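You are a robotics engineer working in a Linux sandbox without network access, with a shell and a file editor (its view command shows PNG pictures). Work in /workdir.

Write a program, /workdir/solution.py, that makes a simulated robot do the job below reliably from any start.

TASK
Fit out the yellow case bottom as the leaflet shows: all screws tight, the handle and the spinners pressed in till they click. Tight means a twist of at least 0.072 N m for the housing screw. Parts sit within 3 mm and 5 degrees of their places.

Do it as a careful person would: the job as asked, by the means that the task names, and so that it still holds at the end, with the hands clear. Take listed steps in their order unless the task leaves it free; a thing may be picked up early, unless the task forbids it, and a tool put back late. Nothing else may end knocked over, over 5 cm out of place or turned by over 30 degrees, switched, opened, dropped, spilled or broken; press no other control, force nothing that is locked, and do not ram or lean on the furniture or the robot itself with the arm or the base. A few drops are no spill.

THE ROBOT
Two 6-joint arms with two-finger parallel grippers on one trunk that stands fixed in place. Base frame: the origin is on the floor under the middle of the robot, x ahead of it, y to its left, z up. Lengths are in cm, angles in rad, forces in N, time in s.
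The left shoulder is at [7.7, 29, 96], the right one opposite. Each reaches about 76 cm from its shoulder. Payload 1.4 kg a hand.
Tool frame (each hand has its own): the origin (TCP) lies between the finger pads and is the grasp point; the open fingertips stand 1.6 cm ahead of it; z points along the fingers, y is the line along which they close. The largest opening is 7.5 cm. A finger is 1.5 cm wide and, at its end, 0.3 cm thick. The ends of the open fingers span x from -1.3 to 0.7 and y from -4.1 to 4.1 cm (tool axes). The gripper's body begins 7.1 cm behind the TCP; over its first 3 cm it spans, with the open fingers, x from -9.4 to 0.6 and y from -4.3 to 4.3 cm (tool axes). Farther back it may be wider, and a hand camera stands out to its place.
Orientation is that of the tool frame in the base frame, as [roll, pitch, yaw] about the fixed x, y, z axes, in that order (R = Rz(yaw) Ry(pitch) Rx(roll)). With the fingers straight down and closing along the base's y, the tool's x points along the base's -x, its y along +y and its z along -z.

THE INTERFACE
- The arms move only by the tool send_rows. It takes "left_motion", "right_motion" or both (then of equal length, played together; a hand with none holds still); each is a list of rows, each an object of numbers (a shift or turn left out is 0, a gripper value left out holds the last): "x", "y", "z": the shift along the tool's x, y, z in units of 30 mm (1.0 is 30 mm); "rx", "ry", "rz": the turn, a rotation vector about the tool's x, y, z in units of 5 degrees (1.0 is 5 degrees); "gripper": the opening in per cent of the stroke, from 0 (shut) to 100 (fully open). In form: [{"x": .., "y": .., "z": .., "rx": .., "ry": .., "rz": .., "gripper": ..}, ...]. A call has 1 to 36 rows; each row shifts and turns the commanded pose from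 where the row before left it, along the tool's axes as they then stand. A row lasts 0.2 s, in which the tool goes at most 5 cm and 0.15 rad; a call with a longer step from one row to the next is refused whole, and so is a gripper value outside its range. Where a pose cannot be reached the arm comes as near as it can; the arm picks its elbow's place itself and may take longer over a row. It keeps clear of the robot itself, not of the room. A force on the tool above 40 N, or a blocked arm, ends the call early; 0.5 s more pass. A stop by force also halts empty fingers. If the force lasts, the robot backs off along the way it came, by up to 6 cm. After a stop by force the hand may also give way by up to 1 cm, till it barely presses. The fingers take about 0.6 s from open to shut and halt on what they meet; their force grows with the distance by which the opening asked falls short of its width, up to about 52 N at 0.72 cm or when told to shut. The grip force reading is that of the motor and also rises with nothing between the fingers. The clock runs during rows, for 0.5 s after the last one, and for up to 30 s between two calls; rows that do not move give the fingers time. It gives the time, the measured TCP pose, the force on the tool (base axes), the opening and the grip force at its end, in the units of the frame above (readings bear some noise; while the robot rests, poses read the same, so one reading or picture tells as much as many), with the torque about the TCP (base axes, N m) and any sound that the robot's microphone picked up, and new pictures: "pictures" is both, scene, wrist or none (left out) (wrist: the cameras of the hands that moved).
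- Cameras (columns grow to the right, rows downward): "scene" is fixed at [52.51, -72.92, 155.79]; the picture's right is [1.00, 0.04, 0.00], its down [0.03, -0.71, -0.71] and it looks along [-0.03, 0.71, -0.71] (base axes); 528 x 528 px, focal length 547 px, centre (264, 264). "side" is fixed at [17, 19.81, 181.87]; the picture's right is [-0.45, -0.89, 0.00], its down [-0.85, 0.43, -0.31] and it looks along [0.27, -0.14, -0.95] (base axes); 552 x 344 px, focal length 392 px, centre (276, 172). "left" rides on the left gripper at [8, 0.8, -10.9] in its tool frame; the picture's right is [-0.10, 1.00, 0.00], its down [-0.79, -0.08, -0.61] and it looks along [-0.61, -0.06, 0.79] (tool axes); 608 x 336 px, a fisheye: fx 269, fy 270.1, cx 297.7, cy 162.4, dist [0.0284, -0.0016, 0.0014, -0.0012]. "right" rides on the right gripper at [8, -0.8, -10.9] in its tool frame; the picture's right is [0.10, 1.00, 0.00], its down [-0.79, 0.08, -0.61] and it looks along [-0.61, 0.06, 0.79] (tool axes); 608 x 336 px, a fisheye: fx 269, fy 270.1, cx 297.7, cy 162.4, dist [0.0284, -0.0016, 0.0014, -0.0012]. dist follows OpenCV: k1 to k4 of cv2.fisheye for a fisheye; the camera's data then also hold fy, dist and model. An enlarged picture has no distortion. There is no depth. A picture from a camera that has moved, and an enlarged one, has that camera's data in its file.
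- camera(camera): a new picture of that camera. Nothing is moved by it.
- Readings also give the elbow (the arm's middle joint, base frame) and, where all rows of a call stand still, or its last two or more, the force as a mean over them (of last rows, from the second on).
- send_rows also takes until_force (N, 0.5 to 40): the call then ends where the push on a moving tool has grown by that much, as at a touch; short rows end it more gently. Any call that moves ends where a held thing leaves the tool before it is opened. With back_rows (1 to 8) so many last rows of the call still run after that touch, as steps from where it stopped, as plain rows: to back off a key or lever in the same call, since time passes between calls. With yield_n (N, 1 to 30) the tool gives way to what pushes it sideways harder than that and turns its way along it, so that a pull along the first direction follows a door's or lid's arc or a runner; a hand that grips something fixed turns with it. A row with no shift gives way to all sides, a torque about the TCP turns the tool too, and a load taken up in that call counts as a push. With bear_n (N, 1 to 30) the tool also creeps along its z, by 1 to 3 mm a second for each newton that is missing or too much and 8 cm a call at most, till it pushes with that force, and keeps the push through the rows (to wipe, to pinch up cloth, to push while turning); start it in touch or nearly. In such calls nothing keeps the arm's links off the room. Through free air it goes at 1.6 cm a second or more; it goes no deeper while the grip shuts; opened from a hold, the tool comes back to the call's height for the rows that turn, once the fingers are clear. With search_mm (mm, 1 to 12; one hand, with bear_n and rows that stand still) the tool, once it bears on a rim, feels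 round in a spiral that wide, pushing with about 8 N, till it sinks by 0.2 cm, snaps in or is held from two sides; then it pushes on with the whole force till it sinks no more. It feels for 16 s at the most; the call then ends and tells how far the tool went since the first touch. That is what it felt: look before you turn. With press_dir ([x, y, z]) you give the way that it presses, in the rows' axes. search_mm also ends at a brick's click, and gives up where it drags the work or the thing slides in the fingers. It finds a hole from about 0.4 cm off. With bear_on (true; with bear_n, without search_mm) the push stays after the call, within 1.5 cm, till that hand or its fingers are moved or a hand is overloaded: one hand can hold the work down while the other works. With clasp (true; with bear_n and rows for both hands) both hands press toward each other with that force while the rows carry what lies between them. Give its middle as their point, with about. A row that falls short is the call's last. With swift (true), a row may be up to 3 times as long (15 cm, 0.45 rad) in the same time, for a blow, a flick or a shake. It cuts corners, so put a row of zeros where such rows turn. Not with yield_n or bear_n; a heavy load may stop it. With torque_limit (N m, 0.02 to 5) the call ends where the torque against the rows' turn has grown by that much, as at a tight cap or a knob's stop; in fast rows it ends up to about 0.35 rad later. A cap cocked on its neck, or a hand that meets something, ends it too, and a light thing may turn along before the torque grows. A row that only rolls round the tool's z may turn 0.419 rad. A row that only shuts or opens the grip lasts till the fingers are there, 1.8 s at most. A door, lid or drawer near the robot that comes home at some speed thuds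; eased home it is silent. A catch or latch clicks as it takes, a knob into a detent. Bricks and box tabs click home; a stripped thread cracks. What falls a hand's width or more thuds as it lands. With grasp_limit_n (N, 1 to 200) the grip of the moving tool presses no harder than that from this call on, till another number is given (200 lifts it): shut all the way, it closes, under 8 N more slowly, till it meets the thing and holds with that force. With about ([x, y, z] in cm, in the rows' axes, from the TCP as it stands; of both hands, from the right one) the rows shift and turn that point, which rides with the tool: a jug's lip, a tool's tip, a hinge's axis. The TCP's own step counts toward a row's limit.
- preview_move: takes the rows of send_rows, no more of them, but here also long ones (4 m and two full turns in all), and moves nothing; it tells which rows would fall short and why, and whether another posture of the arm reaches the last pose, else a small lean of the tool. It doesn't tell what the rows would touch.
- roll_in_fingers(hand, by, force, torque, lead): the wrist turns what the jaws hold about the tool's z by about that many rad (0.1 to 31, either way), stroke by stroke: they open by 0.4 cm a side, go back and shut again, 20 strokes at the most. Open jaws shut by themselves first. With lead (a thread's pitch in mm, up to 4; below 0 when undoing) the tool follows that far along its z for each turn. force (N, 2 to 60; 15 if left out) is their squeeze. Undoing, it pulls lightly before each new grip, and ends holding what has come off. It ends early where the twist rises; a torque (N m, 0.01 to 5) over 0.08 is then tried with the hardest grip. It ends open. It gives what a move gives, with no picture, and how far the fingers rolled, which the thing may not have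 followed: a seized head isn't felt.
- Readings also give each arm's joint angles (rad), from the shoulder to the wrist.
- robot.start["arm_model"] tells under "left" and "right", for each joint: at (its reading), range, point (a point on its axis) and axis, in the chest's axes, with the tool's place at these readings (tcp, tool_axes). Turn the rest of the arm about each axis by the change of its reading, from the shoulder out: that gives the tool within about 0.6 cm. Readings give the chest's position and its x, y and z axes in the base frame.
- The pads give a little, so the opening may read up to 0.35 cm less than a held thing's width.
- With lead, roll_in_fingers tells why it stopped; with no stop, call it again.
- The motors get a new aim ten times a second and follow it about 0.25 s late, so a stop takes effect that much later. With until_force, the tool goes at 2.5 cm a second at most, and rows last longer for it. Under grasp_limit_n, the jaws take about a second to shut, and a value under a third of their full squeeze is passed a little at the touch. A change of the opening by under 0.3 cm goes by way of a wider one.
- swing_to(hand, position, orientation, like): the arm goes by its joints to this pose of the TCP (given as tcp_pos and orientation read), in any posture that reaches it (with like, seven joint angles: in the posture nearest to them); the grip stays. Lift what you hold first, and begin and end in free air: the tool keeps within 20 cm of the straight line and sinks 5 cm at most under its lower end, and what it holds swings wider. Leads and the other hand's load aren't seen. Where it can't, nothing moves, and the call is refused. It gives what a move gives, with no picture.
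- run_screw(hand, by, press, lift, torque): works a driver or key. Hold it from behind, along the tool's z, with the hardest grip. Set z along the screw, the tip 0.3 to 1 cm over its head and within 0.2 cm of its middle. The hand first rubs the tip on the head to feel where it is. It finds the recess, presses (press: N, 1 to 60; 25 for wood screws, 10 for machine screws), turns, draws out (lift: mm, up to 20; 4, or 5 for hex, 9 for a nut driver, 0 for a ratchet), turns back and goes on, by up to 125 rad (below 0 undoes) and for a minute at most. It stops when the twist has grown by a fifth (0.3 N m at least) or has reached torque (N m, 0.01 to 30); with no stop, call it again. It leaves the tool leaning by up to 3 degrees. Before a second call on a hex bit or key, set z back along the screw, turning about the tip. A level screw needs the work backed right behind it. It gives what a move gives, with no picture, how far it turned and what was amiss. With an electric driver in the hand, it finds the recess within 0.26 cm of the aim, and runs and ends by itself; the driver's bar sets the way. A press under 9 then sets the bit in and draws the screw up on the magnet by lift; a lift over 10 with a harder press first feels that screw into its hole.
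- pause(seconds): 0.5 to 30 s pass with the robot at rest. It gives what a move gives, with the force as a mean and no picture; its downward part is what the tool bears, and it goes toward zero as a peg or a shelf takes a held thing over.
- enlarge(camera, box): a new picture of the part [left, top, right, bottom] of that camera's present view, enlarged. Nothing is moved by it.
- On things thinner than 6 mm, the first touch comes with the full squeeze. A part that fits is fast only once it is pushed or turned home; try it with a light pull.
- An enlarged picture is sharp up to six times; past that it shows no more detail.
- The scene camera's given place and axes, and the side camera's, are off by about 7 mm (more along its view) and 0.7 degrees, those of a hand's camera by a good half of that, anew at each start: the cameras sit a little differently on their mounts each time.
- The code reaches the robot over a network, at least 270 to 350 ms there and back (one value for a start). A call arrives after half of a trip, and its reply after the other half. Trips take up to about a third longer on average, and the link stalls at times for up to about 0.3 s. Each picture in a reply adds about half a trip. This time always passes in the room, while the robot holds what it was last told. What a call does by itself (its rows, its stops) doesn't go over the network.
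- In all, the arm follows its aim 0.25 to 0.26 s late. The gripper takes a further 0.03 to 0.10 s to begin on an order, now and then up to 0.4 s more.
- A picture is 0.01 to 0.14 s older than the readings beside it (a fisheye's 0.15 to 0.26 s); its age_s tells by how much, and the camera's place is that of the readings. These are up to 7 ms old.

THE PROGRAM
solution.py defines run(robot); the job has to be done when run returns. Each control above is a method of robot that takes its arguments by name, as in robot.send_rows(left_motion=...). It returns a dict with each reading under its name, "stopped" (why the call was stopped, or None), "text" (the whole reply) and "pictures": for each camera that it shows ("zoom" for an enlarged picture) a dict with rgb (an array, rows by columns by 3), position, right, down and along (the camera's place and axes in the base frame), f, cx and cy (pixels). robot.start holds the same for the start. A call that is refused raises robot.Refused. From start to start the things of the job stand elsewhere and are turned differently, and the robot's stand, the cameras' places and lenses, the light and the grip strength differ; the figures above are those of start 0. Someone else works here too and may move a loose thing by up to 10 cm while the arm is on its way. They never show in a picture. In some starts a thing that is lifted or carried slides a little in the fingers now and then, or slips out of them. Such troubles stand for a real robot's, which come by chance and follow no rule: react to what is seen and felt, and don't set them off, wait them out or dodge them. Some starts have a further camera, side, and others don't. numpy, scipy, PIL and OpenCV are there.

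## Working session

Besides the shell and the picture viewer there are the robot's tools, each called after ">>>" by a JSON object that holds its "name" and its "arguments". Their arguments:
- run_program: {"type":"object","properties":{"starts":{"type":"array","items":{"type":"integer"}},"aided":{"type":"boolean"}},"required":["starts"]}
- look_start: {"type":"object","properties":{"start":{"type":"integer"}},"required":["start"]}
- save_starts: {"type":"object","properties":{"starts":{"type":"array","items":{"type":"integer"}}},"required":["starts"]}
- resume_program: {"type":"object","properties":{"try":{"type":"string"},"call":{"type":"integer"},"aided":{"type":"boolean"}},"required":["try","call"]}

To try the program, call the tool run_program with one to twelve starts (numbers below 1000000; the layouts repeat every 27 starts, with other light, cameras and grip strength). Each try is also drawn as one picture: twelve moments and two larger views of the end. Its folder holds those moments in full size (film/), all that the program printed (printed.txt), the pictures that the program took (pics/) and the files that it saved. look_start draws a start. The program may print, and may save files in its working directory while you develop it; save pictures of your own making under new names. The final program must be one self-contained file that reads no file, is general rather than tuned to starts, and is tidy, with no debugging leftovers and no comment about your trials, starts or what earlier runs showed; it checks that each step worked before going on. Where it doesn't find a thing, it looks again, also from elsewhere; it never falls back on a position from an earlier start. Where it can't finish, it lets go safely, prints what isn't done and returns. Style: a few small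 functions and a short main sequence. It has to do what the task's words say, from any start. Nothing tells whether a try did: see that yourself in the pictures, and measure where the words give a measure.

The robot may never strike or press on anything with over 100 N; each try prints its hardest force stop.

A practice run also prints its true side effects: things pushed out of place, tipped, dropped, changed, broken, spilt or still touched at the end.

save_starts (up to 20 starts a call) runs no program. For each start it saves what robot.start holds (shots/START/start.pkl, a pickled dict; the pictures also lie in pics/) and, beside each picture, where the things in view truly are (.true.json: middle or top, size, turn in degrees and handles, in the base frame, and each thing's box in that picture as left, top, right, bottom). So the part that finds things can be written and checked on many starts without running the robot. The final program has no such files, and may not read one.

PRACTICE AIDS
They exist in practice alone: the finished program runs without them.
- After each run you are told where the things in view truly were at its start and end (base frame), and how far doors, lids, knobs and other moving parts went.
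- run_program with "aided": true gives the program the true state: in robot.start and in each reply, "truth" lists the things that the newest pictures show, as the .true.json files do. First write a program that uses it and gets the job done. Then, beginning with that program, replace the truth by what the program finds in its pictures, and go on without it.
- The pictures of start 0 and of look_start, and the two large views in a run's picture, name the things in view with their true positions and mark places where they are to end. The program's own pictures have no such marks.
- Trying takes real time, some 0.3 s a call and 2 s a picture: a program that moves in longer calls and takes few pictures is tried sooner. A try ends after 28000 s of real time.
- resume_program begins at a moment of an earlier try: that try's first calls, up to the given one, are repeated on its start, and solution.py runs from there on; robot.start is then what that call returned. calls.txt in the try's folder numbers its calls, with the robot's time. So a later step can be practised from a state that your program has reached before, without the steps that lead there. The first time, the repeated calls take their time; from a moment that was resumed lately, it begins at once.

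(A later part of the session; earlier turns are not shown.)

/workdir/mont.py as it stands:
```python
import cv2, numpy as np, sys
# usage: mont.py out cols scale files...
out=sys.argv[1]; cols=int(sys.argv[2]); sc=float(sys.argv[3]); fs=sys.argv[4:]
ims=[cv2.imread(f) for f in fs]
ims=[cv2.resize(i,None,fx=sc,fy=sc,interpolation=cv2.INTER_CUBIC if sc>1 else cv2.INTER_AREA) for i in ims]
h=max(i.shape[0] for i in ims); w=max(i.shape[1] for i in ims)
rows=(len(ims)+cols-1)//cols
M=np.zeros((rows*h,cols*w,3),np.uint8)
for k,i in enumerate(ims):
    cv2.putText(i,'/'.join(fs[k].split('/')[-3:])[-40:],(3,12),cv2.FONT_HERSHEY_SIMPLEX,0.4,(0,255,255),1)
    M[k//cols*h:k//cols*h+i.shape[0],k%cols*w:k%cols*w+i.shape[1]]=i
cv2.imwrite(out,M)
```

View /tmp/a.png

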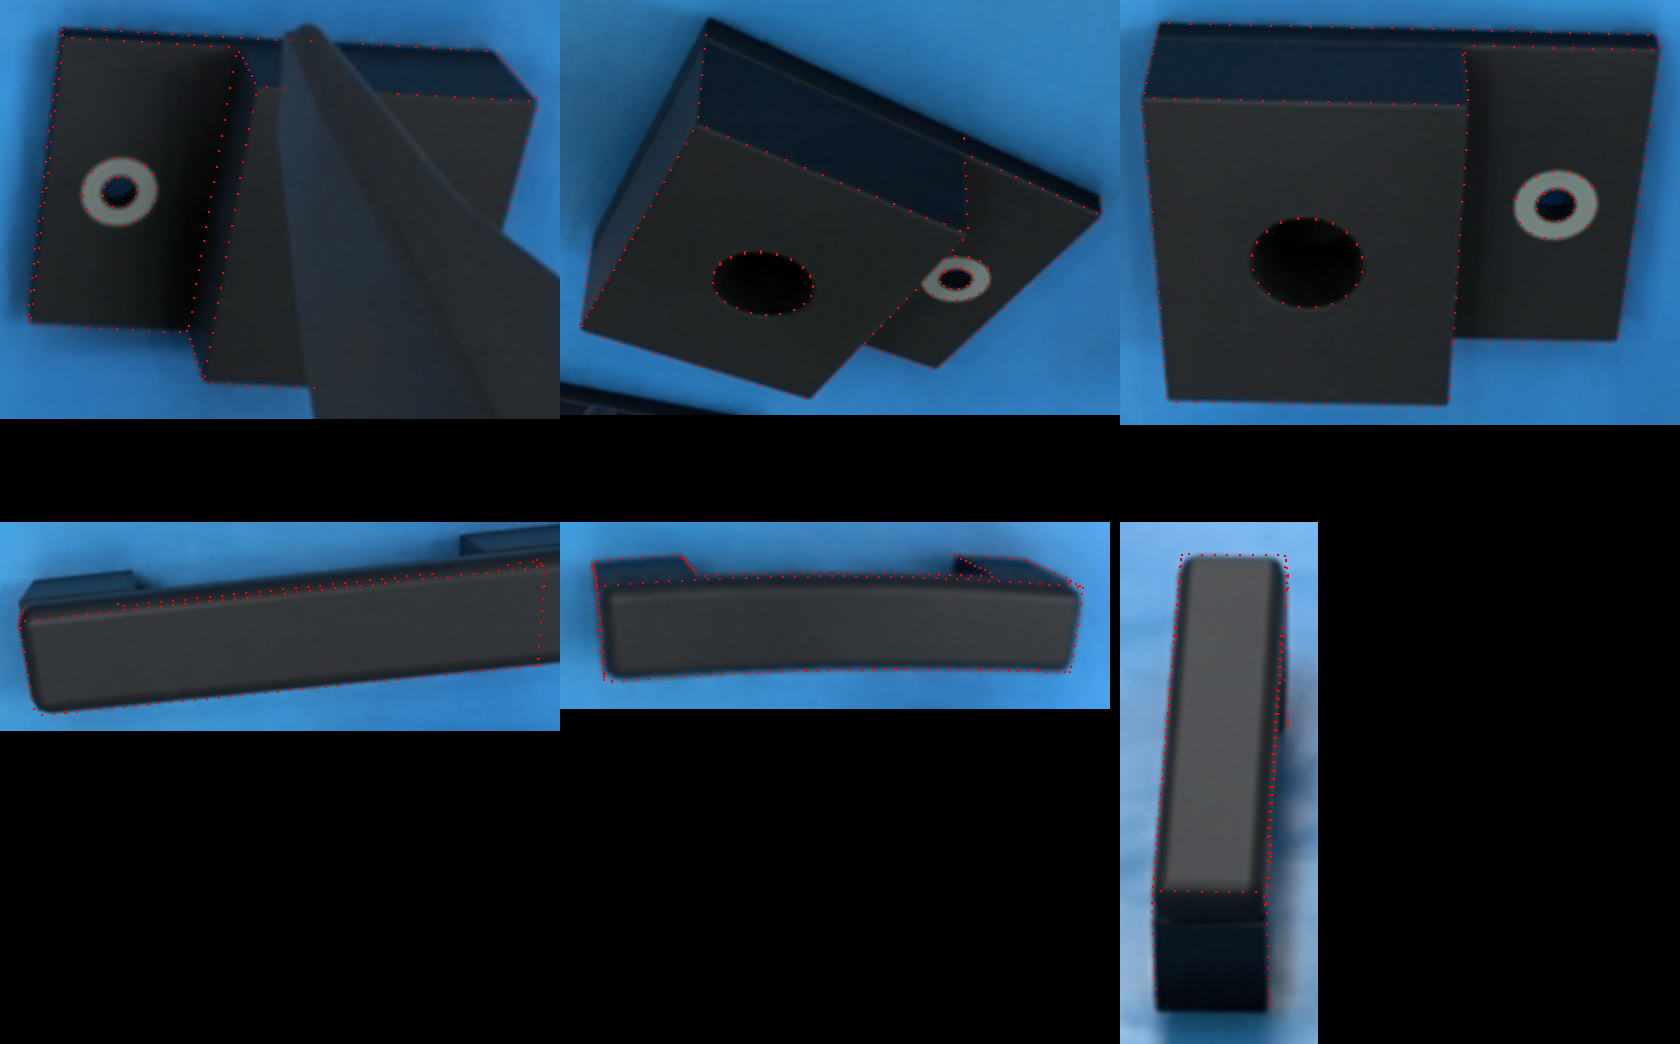

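```bash
cd /workdir && ls && cat src/a_head.py src/b_shapes.py src/c_vision.py
```

```text
ba1.py
cal0.pkl
dev.py
e1.py
e2.py
e3.py
e4.py
geo.py
kin.py
lib0.py
models0.py
mont.py
pics
runs
shots
solution.py
src
start0
t1.py
t2.py
t3.py
t4.py
t5.py
t6.py
t7.py
t8.py
tools_leaf.py
import cv2
import numpy as np
from scipy.optimize import least_squares
from scipy.spatial import ConvexHull
from scipy.spatial.transform import Rotation

DEG = np.pi / 180
UP = np.array([0.0, 0.0, 1.0])


# ---------------------------------------------------------------- poses (4 x 4 matrices, cm)

def pose(shift=(0, 0, 0), turn=(0, 0, 0)):
    T = np.eye(4)
    T[:3, :3] = Rotation.from_rotvec(turn).as_matrix()
    T[:3, 3] = shift
    return T


def flat(x=0.0, y=0.0, z=0.0, yaw=0.0):
    return pose((x, y, z), yaw * UP)


def inv(T):
    return np.linalg.inv(T)


def apply(T, points):
    return np.asarray(points, float) @ T[:3, :3].T + T[:3, 3]


def yaw_of(T):
    return np.arctan2(T[1, 0], T[0, 0])


def wrap(angle):
    return (angle + np.pi) % (2 * np.pi) - np.pi


def unit(v):
    return v / (np.linalg.norm(v, axis=-1, keepdims=True) + 1e-12)


def gap(A, B):
    """Shift and turn, in base axes, that take pose A to pose B."""
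    return np.r_[B[:3, 3] - A[:3, 3], Rotation.from_matrix(B[:3, :3] @ A[:3, :3].T).as_rotvec()]


def nudged(T, step):
    """Pose T shifted and turned about its own origin, in base axes."""
    out = pose(turn=step[3:]) @ T
    out[:3, 3] = T[:3, 3] + step[:3]
    return out


# ---------------------------------------------------------------- shapes of the things

DARK, YELLOW, BLUE, LIGHT, WOOD, HUB, STEEL, BLACK, ANY = range(9)


class Shape:
    """A union of convex solids, each given as (corner points, tone), with points along its edges."""

    def __init__(self, solids, spacing=0.3):
        self.solids, rows = [], []
        for points, tone in solids:
            hull = ConvexHull(points)
            middle = (hull.min_bound + hull.max_bound) / 2
            self.solids.append((np.unique(hull.equations.round(6), axis=0), tone, middle,
                                np.linalg.norm(hull.points - middle, axis=1).max()))
            for i, k in np.argwhere(hull.neighbors > np.arange(len(hull.neighbors))[:, None]):
                n1, n2 = hull.equations[[i, hull.neighbors[i, k]], :3]
                a, b = hull.points[np.delete(hull.simplices[i], k)]
                length = np.linalg.norm(b - a)
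                if n1 @ n2 < 0.9999 and length > 0.03:
                    count = int(np.ceil(length / spacing))
                    rows += [np.r_[a + (b - a) * (j + 0.5) / count, (b - a) / length, n1, n2] for j in range(count)]
        self.points, self.tangents, self.normals1, self.normals2 = np.split(np.array(rows), 4, axis=1)

    def cast(self, eye, rays):
        """Distance, tone and face normal of the first hit of each ray, all in the shape's axes."""
        depth, tones, faces = np.full(len(rays), np.inf), np.full(len(rays), ANY), np.zeros((len(rays), 3))
        for planes, tone, middle, radius in self.solids:
            near = np.flatnonzero((middle - eye) @ (middle - eye) - (rays @ (middle - eye)) ** 2 < radius ** 2)
            slope = rays[near] @ planes[:, :3].T + 1e-12
            reach = -(planes[:, :3] @ eye + planes[:, 3]) / slope
            entry = np.where(slope < 0, reach, -np.inf)
            first = entry.max(axis=1)
            hit = (first > 0) & (first < np.where(slope > 0, reach, np.inf).min(axis=1)) & (first < depth[near])
            depth[near[hit]], tones[near[hit]] = first[hit], tone
            faces[near[hit]] = planes[entry[hit].argmax(axis=1), :3]
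        return depth, tones, faces


def box(xs, ys, zs):
    return np.array([(x, y, z) for x in xs for y in ys for z in zs], float)


def lathe(profile, x=0.0, y=0.0, sides=20):
    """Points of a body turned about the vertical through (x, y); the profile lists (radius, z)."""
    angles = np.arange(sides) * 2 * np.pi / sides
    return np.array([(x + r * np.cos(a), y + r * np.sin(a), z) for r, z in profile for a in angles])


def disc(radius, z, x=0.0, y=0.0, sides=20):
    return lathe([(radius, z - 0.02), (radius, z + 0.004)], x, y, sides)


# ---------------------------------------------------------------- seeing

class View:
    """A picture with the pose of its camera, and the other things that may hide what is looked for."""

    def __init__(self, picture, camera, others=()):
        self.camera, self.eye, self.others = camera, camera[:3, 3], list(others)
        self.focal = np.array([picture["f"], picture.get("fy", picture["f"])])
        self.dist = picture.get("dist")
        self.centre = np.array([picture["cx"], picture["cy"]]) - 0.5
        self.rgb = cv2.GaussianBlur(picture["rgb"].astype(np.float32), (0, 0), 0.7)
        self.size = np.array(self.rgb.shape[1::-1])
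        self.tones = tone_maps(self.rgb)

    def project(self, points):
        v = (points - self.eye) @ self.camera[:3, :3]
        if self.dist is None:
            return self.centre + self.focal * v[..., :2] / np.maximum(v[..., 2:], 1e-3)
        side = np.linalg.norm(v[..., :2], axis=-1, keepdims=True) + 1e-9
        angle = np.arctan2(side, v[..., 2:])
        bend = np.polyval([*self.dist[::-1], 1], np.minimum(angle, 1.3) ** 2)
        return self.centre + self.focal * v[..., :2] / side * angle * bend

    def rays(self, pixels):
        v = (pixels - self.centre) / self.focal
        if self.dist is None:
            return unit(np.c_[v, np.ones(len(v))]) @ self.camera[:3, :3].T
        angle = radius = np.linalg.norm(v, axis=1) + 1e-9
        for _ in range(4):
            angle = radius / np.polyval([*self.dist[::-1], 1], angle ** 2)
        return np.c_[v * (np.sin(angle) / radius)[:, None], np.cos(angle)] @ self.camera[:3, :3].T

    def inside(self, pixels):
        ok = np.all((pixels > 3) & (pixels < self.size - 4), axis=-1)
        return ok if self.dist is None else ok & (np.linalg.norm(pixels - self.centre, axis=-1) < 0.47 * self.size[0])

    def cast(self, things, pixels):
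        """Distance, tone, face normal and number of the thing that each pixel should show."""
        rays, count = self.rays(pixels), len(pixels)
        depth, tones, faces, which = np.full(count, np.inf), np.full(count, ANY), np.zeros((count, 3)), np.full(count, -1)
        for i, (shape, T) in enumerate(things):
            d, tone, face = shape.cast(apply(inv(T), self.eye), rays @ T[:3, :3])
            hit = d < depth
            depth[hit], tones[hit], faces[hit], which[hit] = d[hit], tone[hit], face[hit] @ T[:3, :3].T, i
        return depth, tones, faces, which


def sample(image, pixels):
    rows = np.asarray(pixels, np.float32).reshape(-1, pixels.shape[-2], 2)
    values = cv2.remap(image, rows, None, cv2.INTER_LINEAR, borderMode=cv2.BORDER_REPLICATE)
    return values.reshape(pixels.shape[:-1] + image.shape[2:])


LOOKS = np.array([(1, 0, 0, 0), (0, 1, 0, 0), (0, 0, 1, 0), (0, 0, 0, 1), (0.2, 0.2, 0, 0.6), (0.3, 0, 0.1, 0.6),
                  (0.5, 0, 0, 0.5), (1, 0, 0, 0), (0.1, 0.1, 0.3, 0.5)])
LEVELS = np.array([1, 3, 3, 4, 3, 3, np.nan, 0, 3])


def tone_maps(rgb):
    """How well each pixel agrees, from 0 to 1, with DARK, YELLOW, BLUE and LIGHT."""
    def ramp(value, low, high):
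        return np.clip((value - low) / (high - low), 0, 1)
    value = rgb.max(axis=2)
    bright = value / max(np.percentile(value[::4, ::4], 85), 90)
    warm = (rgb[..., 0] - rgb[..., 2]) / (rgb.sum(axis=2) + 40)
    dark = ramp(bright + 0.8 * np.maximum(warm, -0.5 * warm), 0.6, 0.42)
    yellow, blue = ramp(warm, 0.08, 0.2) * (1 - dark), ramp(-warm, 0.12, 0.22) * (1 - dark)
    return np.dstack([dark, yellow, blue, 1 - dark - yellow - blue]).astype(np.float32)


class Outline:
    """The edge points of a shape that a view should show, and the tones on their two sides."""

    def __init__(self, view, shape, T, limit=900):
        points = apply(T, shape.points)
        toward = view.eye - points
        face1, face2 = (np.sum(n @ T[:3, :3].T * toward, axis=1) > 0 for n in (shape.normals1, shape.normals2))
        sharp = np.sum(shape.normals1 * shape.normals2, axis=1) < 0.75
        pixels = view.project(points)
        keep = np.flatnonzero(((face1 != face2) | (face1 & sharp)) & view.inside(pixels))
        points, pixels, distance = points[keep], pixels[keep], np.linalg.norm(toward[keep], axis=1)
        across = unit(view.project(points + 0.01 * shape.tangents[keep] @ T[:3, :3].T) - pixels)[:, ::-1] * (1, -1)
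        things = [(shape, T)] + view.others
        found = view.cast(things, np.concatenate([pixels - across, pixels + across]))
        depth, tones, faces, which = (np.array(np.split(a, 2)) for a in found)
        slack = 0.05 + 5 * distance / view.focal[0]
        seen = (depth.max(axis=0) > distance - slack) & (depth.min(axis=0) > distance - 0.4 - 2 * slack)
        seen &= np.any((which == 0) & (depth < distance + slack), axis=0)
        seen &= (tones[0] != tones[1]) | (np.sum(faces[0] * faces[1], axis=1) < 0.8) | (np.ptp(np.minimum(depth, 999), axis=0) > 3 * slack)
        index = np.flatnonzero(seen)
        index = index[np.linspace(0, len(index) - 1, min(limit, len(index))).astype(int)]
        self.view, self.points, self.across, self.tones = view, shape.points[keep][index], across[index], tones[:, index]

    def motion(self, T):
        """Pixels of the points at pose T, and their rates of change with the six parts of a nudge."""
        pixels = self.view.project(apply(T, self.points))
        moved = [self.view.project(apply(nudged(T, 1e-4 * step), self.points)) for step in np.eye(6)]
        return pixels, (np.array(moved) - pixels) * 1e4

    def agreement(self, pixels, width):
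        """How well the tones on both sides of the points agree with the picture, for many sets of pixels."""
        marked = np.flatnonzero(self.tones[0] != self.tones[1])
        pixels, across = pixels[..., marked, :], self.across[marked]
        signs = (LOOKS[self.tones[1, marked]] - LOOKS[self.tones[0, marked]]) / 2
        maps = cv2.GaussianBlur(self.view.tones, (0, 0), width / 2)
        step = sample(maps, pixels + width * across) - sample(maps, pixels - width * across)
        return np.sum(step * signs, axis=(-1, -2)) / max(len(marked), 1)

    def offsets(self, pixels, reach):
        """For each point, how far off the best edge of the picture lies and how clear that edge is."""
        steps = np.arange(-reach - 1.5, reach + 1.6, 0.5)
        along = self.across[:, None, ::-1] * (1, -1)
        line = pixels[:, None] + steps[:, None] * self.across[:, None]
        profile = sum(sample(self.view.rgb, line + k * along) for k in (-1, 0, 1)) / 3
        slope = profile[:, 4:] - profile[:, :-4]
        size = np.linalg.norm(slope, axis=2)
        lighter = np.nan_to_num(LEVELS[self.tones[1]] - LEVELS[self.tones[0]]) * (self.tones.min(axis=0) != BLUE)
        warmer = (1.0 * (self.tones[1] == YELLOW) - (self.tones[0] == YELLOW))
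        wrong = np.where((warmer != 0)[:, None], warmer[:, None] * (slope[..., 0] - slope[..., 2]), lighter[:, None] * slope.sum(axis=2)) < 0
        contrast = size / (np.linalg.norm(profile[:, 2:-2], axis=2) + 30)
        typical = np.where(self.tones[0] != self.tones[1], 0.35, 0.08)[:, None]
        peak = (size[:, 1:-1] >= size[:, :-2]) & (size[:, 1:-1] > size[:, 2:]) & ~wrong[:, 1:-1]
        clear = peak * (contrast ** 2 / (contrast ** 2 + typical ** 2))[:, 1:-1]
        best = np.argmax(clear * np.exp(-0.7 * (steps[3:-3] / reach) ** 2), axis=1)
        rows = np.arange(len(best))
        before, at, after = (size[rows, best + k] for k in range(3))
        shift = np.clip(0.25 * (after - before) / np.maximum(2 * at - before - after, 1e-6), -0.25, 0.25)
        return steps[3:-3][best] + shift, clear[rows, best]


def rough_fit(outline, T, spread):
    """Search the poses within the given spread of T for the one whose tones agree best with the picture."""
    pixels, rates = outline.motion(T)
    draws = np.random.default_rng(0).standard_normal((600, 6))
    best, root = np.zeros(6), np.eye(6)
    rates = (spread.T @ rates.reshape(6, -1))
    for _ in range(7):
        trials = best + draws @ root.T
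        moves = (trials @ rates).reshape(len(trials), -1, 2)
        width = np.clip(0.35 * np.median(moves.std(axis=0)), 1.5, 10)
        score = outline.agreement(pixels + moves, width) - 0.003 * np.sum(trials ** 2, axis=1)
        elite = trials[np.argsort(-score)[:25]]
        best, root = elite.mean(axis=0), np.linalg.cholesky(1.3 * np.cov(elite.T) + 0.1 * root @ root.T)
    return nudged(T, spread @ best)


def fine_fit(outlines, T, prior, spread, reaches):
    """Pull the outlines onto the pictures' edges. Gives the pose, the share of points that match, and the covariance."""
    stiff = np.linalg.inv(spread @ spread.T)
    for reach in reaches:
        rows, offsets, clears = [], [], []
        for outline in outlines:
            pixels, rates = outline.motion(T)
            offset, clear = outline.offsets(pixels, reach)
            rows.append(np.sum(rates * outline.across, axis=2).T)
            offsets.append(offset)
            clears.append(clear)
        A, b, clear, step = np.concatenate(rows), np.concatenate(offsets), np.concatenate(clears), np.zeros(6)
        for scale in (1.0, 0.6, 0.4, 0.3):
            weight = 0.5 * clear / (1 + ((b - A @ step) / (scale * reach)) ** 2) ** 2
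            H = stiff + A.T @ (weight[:, None] * A)
            step = np.linalg.solve(H, stiff @ gap(T, prior) + A.T @ (weight * b))
        T = nudged(T, step)
    return T, np.mean((clear > 0.3) & (np.abs(b - A @ step) < 1.2)), np.linalg.inv(H)


def fit(views, shape, prior, spread, start=None):
    """Pose of a shape near the prior pose; spread maps six unit deviations to a nudge."""
    T = prior if start is None else start
    for stage in ("rough", (5, 4, 3), (2.5, 2, 2, 2)):
        outlines = [o for o in (Outline(v, shape, T, 300 if stage == "rough" else 900) for v in views) if len(o.points) > 12]
        if not outlines:
            return prior, 0.0, spread @ spread.T
        if stage == "rough":
            T = rough_fit(outlines[0], T, spread) if start is None else T
        else:
            T, match, covariance = fine_fit(outlines, T, prior, spread, stage)
    return T, match, covariance
```

```bash
cd /workdir && cat models0.py dev.py geo.py t8.py kin.py lib0.py
```

```text
G=dict(L=17,W=10.5,deck=4.05,R=1.6,r=1.0,sl=15.2,sw=8.7,sh=0.8,so=0.03,px=11.8,py=6.2,pl=4.15,pw=3.25,floor=4.8,rim=5.2,cl=0.05,ch=0.15,cz=0.15,hx=9.4,hr=0.25,peg=5.0,pr=0.35,pz=5.0,pc=0.12,rw=0.6,r1=2.0,r2=6.0,ri=3.0,ro=9.4,rh=0.06)
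def case_solids(g,ribs=True):
    a=np.linspace(0,np.pi/2,6)
    body=[(sx*(g['L']-g['R']+(g['R']-g['r']+g['r']*np.cos(v))*np.cos(u)),sy*(g['W']-g['R']+(g['R']-g['r']+g['r']*np.cos(v))*np.sin(u)),z) for sx in(-1,1) for sy in(-1,1) for u in a for v,z in [(0,0.0)]+[(v,g['deck']-g['r']+g['r']*np.sin(v)) for v in a]]
    S=[(np.array(body),YELLOW),(box((-g['sl'],g['sl']),(-g['W']-g['so'],g['W']+g['so']),(0,g['sh'])),DARK),(box((-g['L']-g['so'],g['L']+g['so']),(-g['sw'],g['sw']),(0,g['sh'])),DARK)]
    for sx in(-1,1):
        S.append((lathe([(g['pr'],g['deck']),(g['pr'],g['pz']-g['pc']),(g['pr']-g['pc'],g['pz'])],sx*g['peg'],0,12),DARK))
        for sy in(-1,1):
            c=np.array([sx*g['px'],sy*g['py'],0])
            S.append((box((-g['pl'],g['pl']),(-g['pw'],g['pw']),(g['deck'],g['floor']))+c,YELLOW))
            S.append((disc(g['hr'],g['floor'],sx*g['hx'],sy*g['py'],12),DARK))
            for k in(-1,1):
                prof=lambda o,i:[(o,g['floor']),(o,g['rim']),(i+g['cl']+g['ch'],g['rim']),(i+g['cl'],g['rim']-g['cz']),(i+g['cl'],g['floor'])]
                S.append((np.array([(k*u,e*g['pw'],z) for u,z in prof(g['pl'],3.7) for e in(-1,1)])+c,YELLOW))
                S.append((np.array([(e*g['pl'],k*u,z) for u,z in prof(g['pw'],2.8) for e in(-1,1)])+c,YELLOW))
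            if ribs:
              for x in (g['r1'],g['r2']): S.append((box((sx*x-g['rw'],sx*x+g['rw']),(sy*g['ri'],sy*g['ro']),(g['deck']-.01,g['deck']+g['rh'])),YELLOW))
    return S
G.update(r=1.4,R=1.9,r1=1.9,r2=5.8,sh=0.9,rb=1.0)
def case_solids(g,ribs=True):
    a=np.linspace(0,np.pi/2,6)
    prof=[(g['R']-g['r']+g['r']*np.cos(v),g['deck']-g['r']+g['r']*np.sin(v)) for v in a]+[(g['R']-g['rb']+g['rb']*np.cos(v),g['rb']-g['rb']*np.sin(v)) for v in a[:4]]
    body=[(sx*(g['L']-g['R']+q*np.cos(u)),sy*(g['W']-g['R']+q*np.sin(u)),z) for sx in(-1,1) for sy in(-1,1) for u in a for q,z in prof]
    S=[(np.array(body),YELLOW),(box((-g['sl'],g['sl']),(-g['W']-g['so'],g['W']+g['so']),(g['s0'],g['sh'])),DARK),(box((-g['L']-g['so'],g['L']+g['so']),(-g['sw'],g['sw']),(g['s0'],g['sh'])),DARK)]
    for sx in(-1,1):
        S.append((lathe([(g['pr'],g['deck']),(g['pr'],g['pz']-g['pc']),(g['pr']-g['pc'],g['pz'])],sx*g['peg'],0,12),DARK))
        for sy in(-1,1):
            c=np.array([sx*g['px'],sy*g['py'],0])
            S.append((box((-g['pl'],g['pl']),(-g['pw'],g['pw']),(g['deck'],g['floor']))+c,YELLOW))
            S.append((disc(g['hr'],g['floor'],sx*g['hx'],sy*g['py'],12),DARK))
            for k in(-1,1):
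                prof=lambda o,i:[(o,g['floor']),(o,g['rim']),(i+g['cl']+g['ch'],g['rim']),(i+g['cl'],g['rim']-g['cz']),(i+g['cl'],g['floor'])]
                S.append((np.array([(k*u,e*g['pw'],z) for u,z in prof(g['pl'],3.7) for e in(-1,1)])+c,YELLOW))
                S.append((np.array([(e*g['pl'],k*u,z) for u,z in prof(g['pw'],2.8) for e in(-1,1)])+c,YELLOW))
    return S
G['s0']=0.2
F=dict(x0=0.6,t0=0.28,t1=0.85,z1=-0.9,t2=2.5,z2=-5.2,tip=1.6,rr=0.12)
def finger_solids(g,half=0):
    S=[]
    for k in(-1,1):
        tipx=lambda z:-0.6-0.83*(1.6-z)
        lv=[(g['tip'],g['t0'],g['rr']),(g['tip']-g['rr'],g['t0']+0.03,0),(g['z1'],g['t1'],0)]
        S.append((np.array([(x,k*(half+y),z) for z,t,r in lv for x in(g['x0']-r,tipx(z)+r) for y in(0,t)]),DARK))
        S.append((np.array([(x,k*(half+y),z) for z,t in[(g['z1'],g['t1']),(g['z2'],g['t2']),(-6.3,g['t2'])] for x in(g['x0'],tipx(z)) for y in(0,t)]),DARK))
    S.append((box((-9.4,0.6),(-4.3-half*.5,4.3+half*.5),(-12,-6.3)),DARK))
    return S
H=dict(fl=0.35,step=-0.7,bx=1.5,br=0.85,wx=-2.4,wr=0.5,hr=0.22,L=3.7,W=2.8,top=2.2)
def housing_solids(g):
    return [(box((-g['L'],g['step']),(-g['W'],g['W']),(0,g['fl'])),DARK),(box((g['step'],g['L']),(-g['W'],g['W']),(0,g['top'])),DARK),(disc(g['br'],g['top'],g['bx']),BLACK),(disc(g['wr'],g['fl'],g['wx'],0,16),LIGHT),(disc(g['hr'],g['fl']+.004,g['wx'],0,12),DARK)]
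HD=dict(L=6.2,W=1.2,top=3.3,bar=2.0,foot=3.9,r=0.3,fw=1.1,fo=6.1)
def handle_solids(g):
    r=g['r']; k=0.3*r
    bar=np.concatenate([box((-g['L']+a,g['L']-a),(-g['W']+b,g['W']-b),(g['bar']+c,g['top']-c)) for a,b,c in[(0,r,r),(r,0,r),(r,r,0),(k,k,r),(k,r,k),(r,k,k)]])
    return [(bar,DARK)]+[(box((s*g['foot'],s*g['fo']),(-g['fw'],g['fw']),(0,g['bar']+r)),DARK) for s in(-1,1)]
SC=dict(hr=0.45,hh=0.45,c=0.1,sr=0.2,l=1.15)
def screw_solids(g):  # origin under the head
    return [(lathe([(g['hr'],0),(g['hr'],g['hh']-g['c']),(g['hr']-g['c'],g['hh'])],sides=16),STEEL),(lathe([(g['sr'],0),(g['sr'],-g['l'])],sides=12),STEEL)]
BU=dict(R=1.28,h=0.4,r=0.8,l=1.2,b=0.5)
def bush_solids(g):
    return [(lathe([(g['R'],0),(g['R'],g['h'])],sides=24),LIGHT),(lathe([(g['r'],0),(g['r'],-g['l'])],sides=20),LIGHT),(disc(g['b'],g['h']),WOOD)]
SP=dict(R=2.5,tx=1.7,az=3.7,wo=2.1,wi=0.7,c=0.2,hub=1.65,ax=0.5,cr=1.3,ch=0.7,sr=0.45,l=1.85)
def spinner_solids(g):
    def wheel(prof): 
        p=lathe(prof,sides=24); return np.c_[p[:,0]+g['tx'],p[:,2],p[:,1]+g['az']]
    S=[(lathe([(g['cr'],0),(g['cr'],g['ch'])]),DARK),(lathe([(g['sr'],0),(g['sr'],-g['l'])],sides=12),STEEL)]
    for k in(-1,1):
        S.append((wheel([(g['R']-g['c'],k*g['wo']),(g['R'],k*(g['wo']-g['c'])),(g['R'],k*(g['wi']+g['c'])),(g['R']-g['c'],k*g['wi'])]),DARK))
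        S.append((wheel([(g['hub'],k*(g['wo']-.02)),(g['hub'],k*(g['wo']+.004))]),HUB))
        S.append((wheel([(g['ax'],k*(g['wo']-.02)),(g['ax'],k*(g['wo']+.008))]),DARK))
    return S
def moved(S,T): return [(apply(T,p),t) for p,t in S]
G.update(L=17,W=10.5,deck=4.0,R=2.0,r=0.7,sl=15.0,sw=8.5,sh=1.1,so=0.005,cl=0.06,ch=0.14,cz=0.2,hr=0.27,pr=0.4,pz=4.9,pc=0.1,rb=0.02,s0=0.0)
import pickle,json,glob,sys,time
exec(open('/workdir/src/a_head.py').read()+open('/workdir/src/b_shapes.py').read()+open('/workdir/src/c_vision.py').read())
np.set_printoptions(precision=3,suppress=True,linewidth=200)
def loadpic(path):
    p=json.load(open(path[:-4]+'.json')); p['rgb']=cv2.imread(path)[...,::-1].copy(); return p
def campose(p):
    T=np.eye(4); T[:3,:3]=Rotation.from_matrix(np.array([p['right'],p['down'],p['along']]).T).as_matrix(); T[:3,3]=p['position']; return T
def draw(view,items,scale=2,flip=False,crop=None):
    im=cv2.resize(np.clip(view.rgb*1.3,0,255).astype(np.uint8)[...,::-1],None,fx=scale,fy=scale,interpolation=cv2.INTER_CUBIC).copy()
    for (shape,T),col in zip(items,[(0,0,255),(0,255,0),(255,0,255),(255,255,0)]*5):
        o=Outline(view,shape,T,5000)
        for u in view.project(apply(T,o.points)):
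            c=np.round((u+0.5)*scale-0.5).astype(int); im[c[1]:c[1]+2,c[0]:c[0]+2]=col
    if crop: im=im[int(crop[1]*scale):int(crop[3]*scale),int(crop[0]*scale):int(crop[2]*scale)]
    return im[::-1,::-1].copy() if flip else im
def tile(ims,cols,out):
    h=max(i.shape[0] for i in ims); w=max(i.shape[1] for i in ims)
    M=np.zeros(((len(ims)+cols-1)//cols*h,cols*w,3),np.uint8)
    for k,i in enumerate(ims): M[k//cols*h:k//cols*h+i.shape[0],k%cols*w:k%cols*w+i.shape[1]]=i
    cv2.imwrite(out,M)
def about_eye(T,eye,shift,turn):
    S=np.diag(np.r_[np.ones(3)*shift,np.ones(3)*turn]); r=T[:3,3]-eye
    S[:3,3:]=turn*np.cross(np.eye(3),r).T
    return S
from dev import *
exec(open('/workdir/models0.py').read())
from scipy.spatial import cKDTree
TABLE=(Shape([(box((30,110),(-70,120),(70,74)),BLUE)],50),np.eye(4))
def handpose(p,h):
    # nominal hand pose from the picture's camera
    return campose(p)@inv(MOUNT[h])
def mounts():
    M={}
    for h in('left','right'):
        st=pickle.load(open('/workdir/shots/0/start.pkl','rb'))
        T=np.eye(4); T[:3,:3]=Rotation.from_euler('xyz',st[h+'_orientation']).as_matrix(); T[:3,3]=st[h+'_tcp_pos']
        M[h]=inv(T)@campose(st['pictures'][h])
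    return M
MOUNT=mounts()
def refine(build,g,free,obs,iters=4,reach=(4,3,2,2),prior=0.3):
    """obs: list of [view,T,prior,spread]"""
    g=dict(g); g0=dict(g)
    for it in range(iters):
        sh=Shape(build(g),0.2); alt=[]
        for k in free:
            s2=Shape(build({**g,k:g[k]+0.01}),0.05); alt.append((s2,cKDTree(np.r_[np.c_[s2.points,s2.tangents],np.c_[s2.points,-s2.tangents]])))
        tree=cKDTree(sh.points); n=len(free); Hs=np.eye(n)/prior**2; gs=Hs@np.array([g0[k]-g[k] for k in free]); ms=[]
        for ob in obs:
            v,T,pr,S=ob; T,m,_=fit([v],sh,pr,S,start=T); ob[1]=T; ms.append(m)
            o=Outline(v,sh,T,2500); pix,rates=o.motion(T); r=reach[min(it,len(reach)-1)]; off,clear=o.offsets(pix,r)
            tan=sh.tangents[tree.query(o.points)[1]]; B=[]
            for s2,tr in alt:
                j=tr.query(np.c_[o.points,tan])[1]%len(s2.points); d=s2.points[j]-o.points; d-=np.sum(d*s2.tangents[j],1)[:,None]*s2.tangents[j]
                d[np.linalg.norm(d,axis=1)>0.03]=0
                B.append(np.sum((v.project(apply(T,o.points+d))-pix)*o.across,1)/0.01)
            B=np.array(B).T; A=np.sum(rates*o.across,2).T; w=clear/(1+(off/(0.7*r))**2)**2
            Haa=np.linalg.inv(S@S.T)+A.T@(w[:,None]*A); Hab=A.T@(w[:,None]*B); ga=np.linalg.inv(S@S.T)@gap(T,pr)+A.T@(w*off)
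            Hs+=B.T@(w[:,None]*B)-Hab.T@np.linalg.solve(Haa,Hab); gs+=B.T@(w*off)-Hab.T@np.linalg.solve(Haa,ga)
        d=np.linalg.solve(Hs,gs)
        for k,x in zip(free,d): g[k]+=x
    print({k:round(float(g[k]),3) for k in free},'match',np.round(ms,2))
    return g
def getview(run,n,h=None,width=7.5,extra=()):
    p=loadpic(f'/workdir/runs/{run}/pics/{n}.png'); oth=[TABLE]+list(extra)
    if h: oth.append((Shape(finger_solids(F,width/2),50),handpose(p,h)))
    return View(p,campose(p),oth)
from geo import *
rng=np.random.default_rng(0)
def multi(v,C,T0,S,n=6):
    T,m,cov=fit([v],C,T0,S)
    for j in range(n):
        T2,m2,c2=fit([v],C,T0,S,start=nudged(T,S@rng.normal(size=6)*0.15))
        if m2>m: T,m=T2,m2
    return T
def collect(build,g,items,width=7.5):
    C=Shape(build(g)); obs=[]
    for run,n,h,T0 in items:
        v=getview(run,n,h,width); S=about_eye(T0,v.eye,0.5,(2 if h else .7)*DEG); obs.append([v,multi(v,C,T0,S),T0,S])
    return obs
def show(build,g,obs,idx):
    C=Shape(build(g)); ims=[]
    for i in idx:
        v,T=obs[i][:2]; u=v.project(apply(T,C.points)); u=u[v.inside(u)]; lo=np.maximum(u.min(0)-10,0); hi=u.max(0)+10
        ims.append(draw(v,[(C,T)],min(560/(hi-lo).max(),3),False,[*lo,*hi]))
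    return ims
if __name__=='__main__':
    R='007_start0'; A=flat(50.6,28.9,74,-95*DEG); B=flat(49.1,40.1,74,83*DEG); ims=[]
    obs=collect(housing_solids,H,[(R,'043_zoom','left',B),(R,'047_zoom','left',B),(R,'050_zoom','left',A),(R,'054_zoom','left',A),('004_start0','067_zoom','left',A),('004_start0','065_zoom','left',A),('001_start0','010_zoom',None,B),('005_start0','013_zoom',None,A)])
    g=refine(housing_solids,H,[k for k in H if k not in('L',)],obs,6,(8,6,4,3,2,2)); ims+=show(housing_solids,g,obs,[0,2,4])
    A=flat(41.6,36.8,74,-88*DEG)
    obs=collect(handle_solids,HD,[(R,'043_zoom','left',A),(R,'042_left','left',A),('004_start0','066_left','left',A),('001_start0','010_zoom',None,A),('005_start0','013_zoom',None,A),('006_start4','024_zoom','left',flat(41.5,27.,74,-90*DEG))][:5])
    g=refine(handle_solids,HD,[k for k in HD if k not in('L','top')],obs,6,(8,6,4,3,2,2)); ims+=show(handle_solids,g,obs,[0,2,3])
    tile(ims,3,'/tmp/a.png')
import numpy as np, pickle
from scipy.spatial.transform import Rotation as Rot
st=pickle.load(open('/workdir/shots/0/start.pkl','rb'))
AM=st['arm_model']
def fk(hand,q,allp=False):
    m=AM[hand]; R=np.eye(3); t=np.zeros(3); pts=[]
    for i in range(7):
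        a=np.array(m['axis'][i]); p=np.array(m['point'][i])
        pts.append(R@p+t+[0,0,96])
        if not a.any(): continue
        Ri=Rot.from_rotvec(a/np.linalg.norm(a)*(q[i]-m['at'][i])).as_matrix()
        t=t+R@(p-Ri@p); R=R@Ri
    P=R@np.array(m['tcp'])+t+[0,0,96]; RR=R@np.array(m['tool_axes']).T
    return (P,RR,pts) if allp else (P,RR)
def ik(hand,p,R,q0=None):
    from scipy.optimize import least_squares
    m=AM[hand]; idx=[0,1,3,4,5,6]
    lo=np.array([m['range'][i][0] for i in idx]); hi=np.array([m['range'][i][1] for i in idx])
    def f(x):
        q=np.zeros(7); q[idx]=x; P,RR=fk(hand,q)
        return np.r_[P-p,20*Rot.from_matrix(RR@R.T).as_rotvec()]
    x0=np.array(m['at'])[idx] if q0 is None else np.array(q0)[idx]
    r=least_squares(f,np.clip(x0,lo+1e-3,hi-1e-3),bounds=(lo,hi))
    q=np.zeros(7); q[idx]=r.x
    return q,np.linalg.norm(r.fun)
def tool(yaw,tilt):
    # yaw: heading of the hand (0 = camera toward the robot), tilt: fingers lean forward
    return Rot.from_euler('z',yaw,degrees=True).as_matrix()@Rot.from_euler('y',-tilt,degrees=True).as_matrix()@np.diag([-1,1,-1.])
if __name__=='__main__':
    print(tool(0,30).round(2))
    for z in (75.5,80,85):
      for d in (35,40,45,50,55,60,65,70):
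        out=[]
        for tilt in range(0,70,5):
            q,e=ik('left',np.array([6+d,30,z]),tool(0,tilt))
            if e<0.05: out.append((tilt,round(q[3],2),round(q[4],2)))
        print(z,d,[(a,float(b),float(c)) for a,b,c in out[:4]])
import numpy as np, pickle, time
from scipy.spatial.transform import Rotation as Rot
np.set_printoptions(precision=2,suppress=True,linewidth=200)
def tool(yaw,tilt):
    return Rot.from_euler('z',yaw,degrees=True).as_matrix()@Rot.from_euler('y',-tilt,degrees=True).as_matrix()@np.diag([-1,1,-1.])
class B:
    def __init__(s,robot):
        s.r=robot; s.last=dict(robot.start); s.log=[]
    def call(s,name,**k):
        r=getattr(s.r,name)(**k)
        s.last.update({a:b for a,b in r.items()})
        s.log.append((name,k,r))
        return r
    def pose(s,h):
        return np.array(s.last[h+'_tcp_pos']),Rot.from_euler('xyz',s.last[h+'_orientation']).as_matrix()
    def rows(s,h,p,R,step=3.,rstep=0.12,grip=None,p0=None,R0=None):
        if p0 is None: p0,R0=s.pose(h)
        rv=Rot.from_matrix(R0.T@R).as_rotvec(); d=np.array(p)-p0
        n=int(max(1,np.ceil(np.linalg.norm(d)/step),np.ceil(np.linalg.norm(rv)/rstep)))
        out=[]
        for i in range(n):
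            Ri=R0@Rot.from_rotvec(rv*i/n).as_matrix(); v=Ri.T@d/n/3; w=np.degrees(rv/n)/5
            out.append(dict(x=v[0],y=v[1],z=v[2],rx=w[0],ry=w[1],rz=w[2]))
            if grip is not None: out[-1]['gripper']=grip
        return [{a:float(b) for a,b in o.items()} for o in out]
    def move(s,h,p,R,step=3.,rstep=0.12,grip=None,show=True,**k):
        rows=s.rows(h,p,R,step,rstep,grip)
        for i in range(0,len(rows),36):
            r=s.call('send_rows',**{h+'_motion':rows[i:i+36]},**k)
        if show:
            P,RR=s.pose(h)
            print('move',h,np.array(p,float),'err',P-p,np.degrees(Rot.from_matrix(RR@R.T).as_rotvec()),'F',r[h+'_contact_force'],'T',r[h+'_ft_torque'],'w',r[h+'_width'],r['t'],r['stopped'])
        return r
    def save(s,name='log.pkl'):
        pickle.dump(s.log,open(name,'wb'))
```

```bash
cd /workdir && ls runs runs/007_start0/pics | head -150 | tr '\n' ' ' && python3 mont.py /tmp/a.png 3 0.9 runs/007_start0/pics/{016,020,024,030,033,037}_zoom.png
```

```text
runs: 001_start0 004_start0 005_start0 006_start14 006_start16 006_start2 006_start4 007_start0  runs/007_start0/pics: 000_left.json 000_left.png 000_right.json 000_right.png 000_scene.json 000_scene.png 000_side.json 000_side.png 003_zoom.json 003_zoom.png 004_zoom.json 004_zoom.png 007_right.json 007_right.png 009_right.json 009_right.png 011_zoom.json 011_zoom.png 012_zoom.json 012_zoom.png 014_right.json 014_right.png 015_zoom.json 015_zoom.png 016_zoom.json 016_zoom.png 019_right.json 019_right.png 020_zoom.json 020_zoom.png 022_right.json 022_right.png 024_zoom.json 024_zoom.png 028_right.json 028_right.png 030_zoom.json 030_zoom.png 032_right.json 032_right.png 033_zoom.json 033_zoom.png 036_right.json 036_right.png 037_zoom.json 037_zoom.png 042_left.json 042_left.png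 043_zoom.json 043_zoom.png 046_left.json 046_left.png 047_zoom.json 047_zoom.png 049_left.json 049_left.png 050_zoom.json 050_zoom.png 053_left.json 053_left.png 054_zoom.json 054_zoom.png 
```

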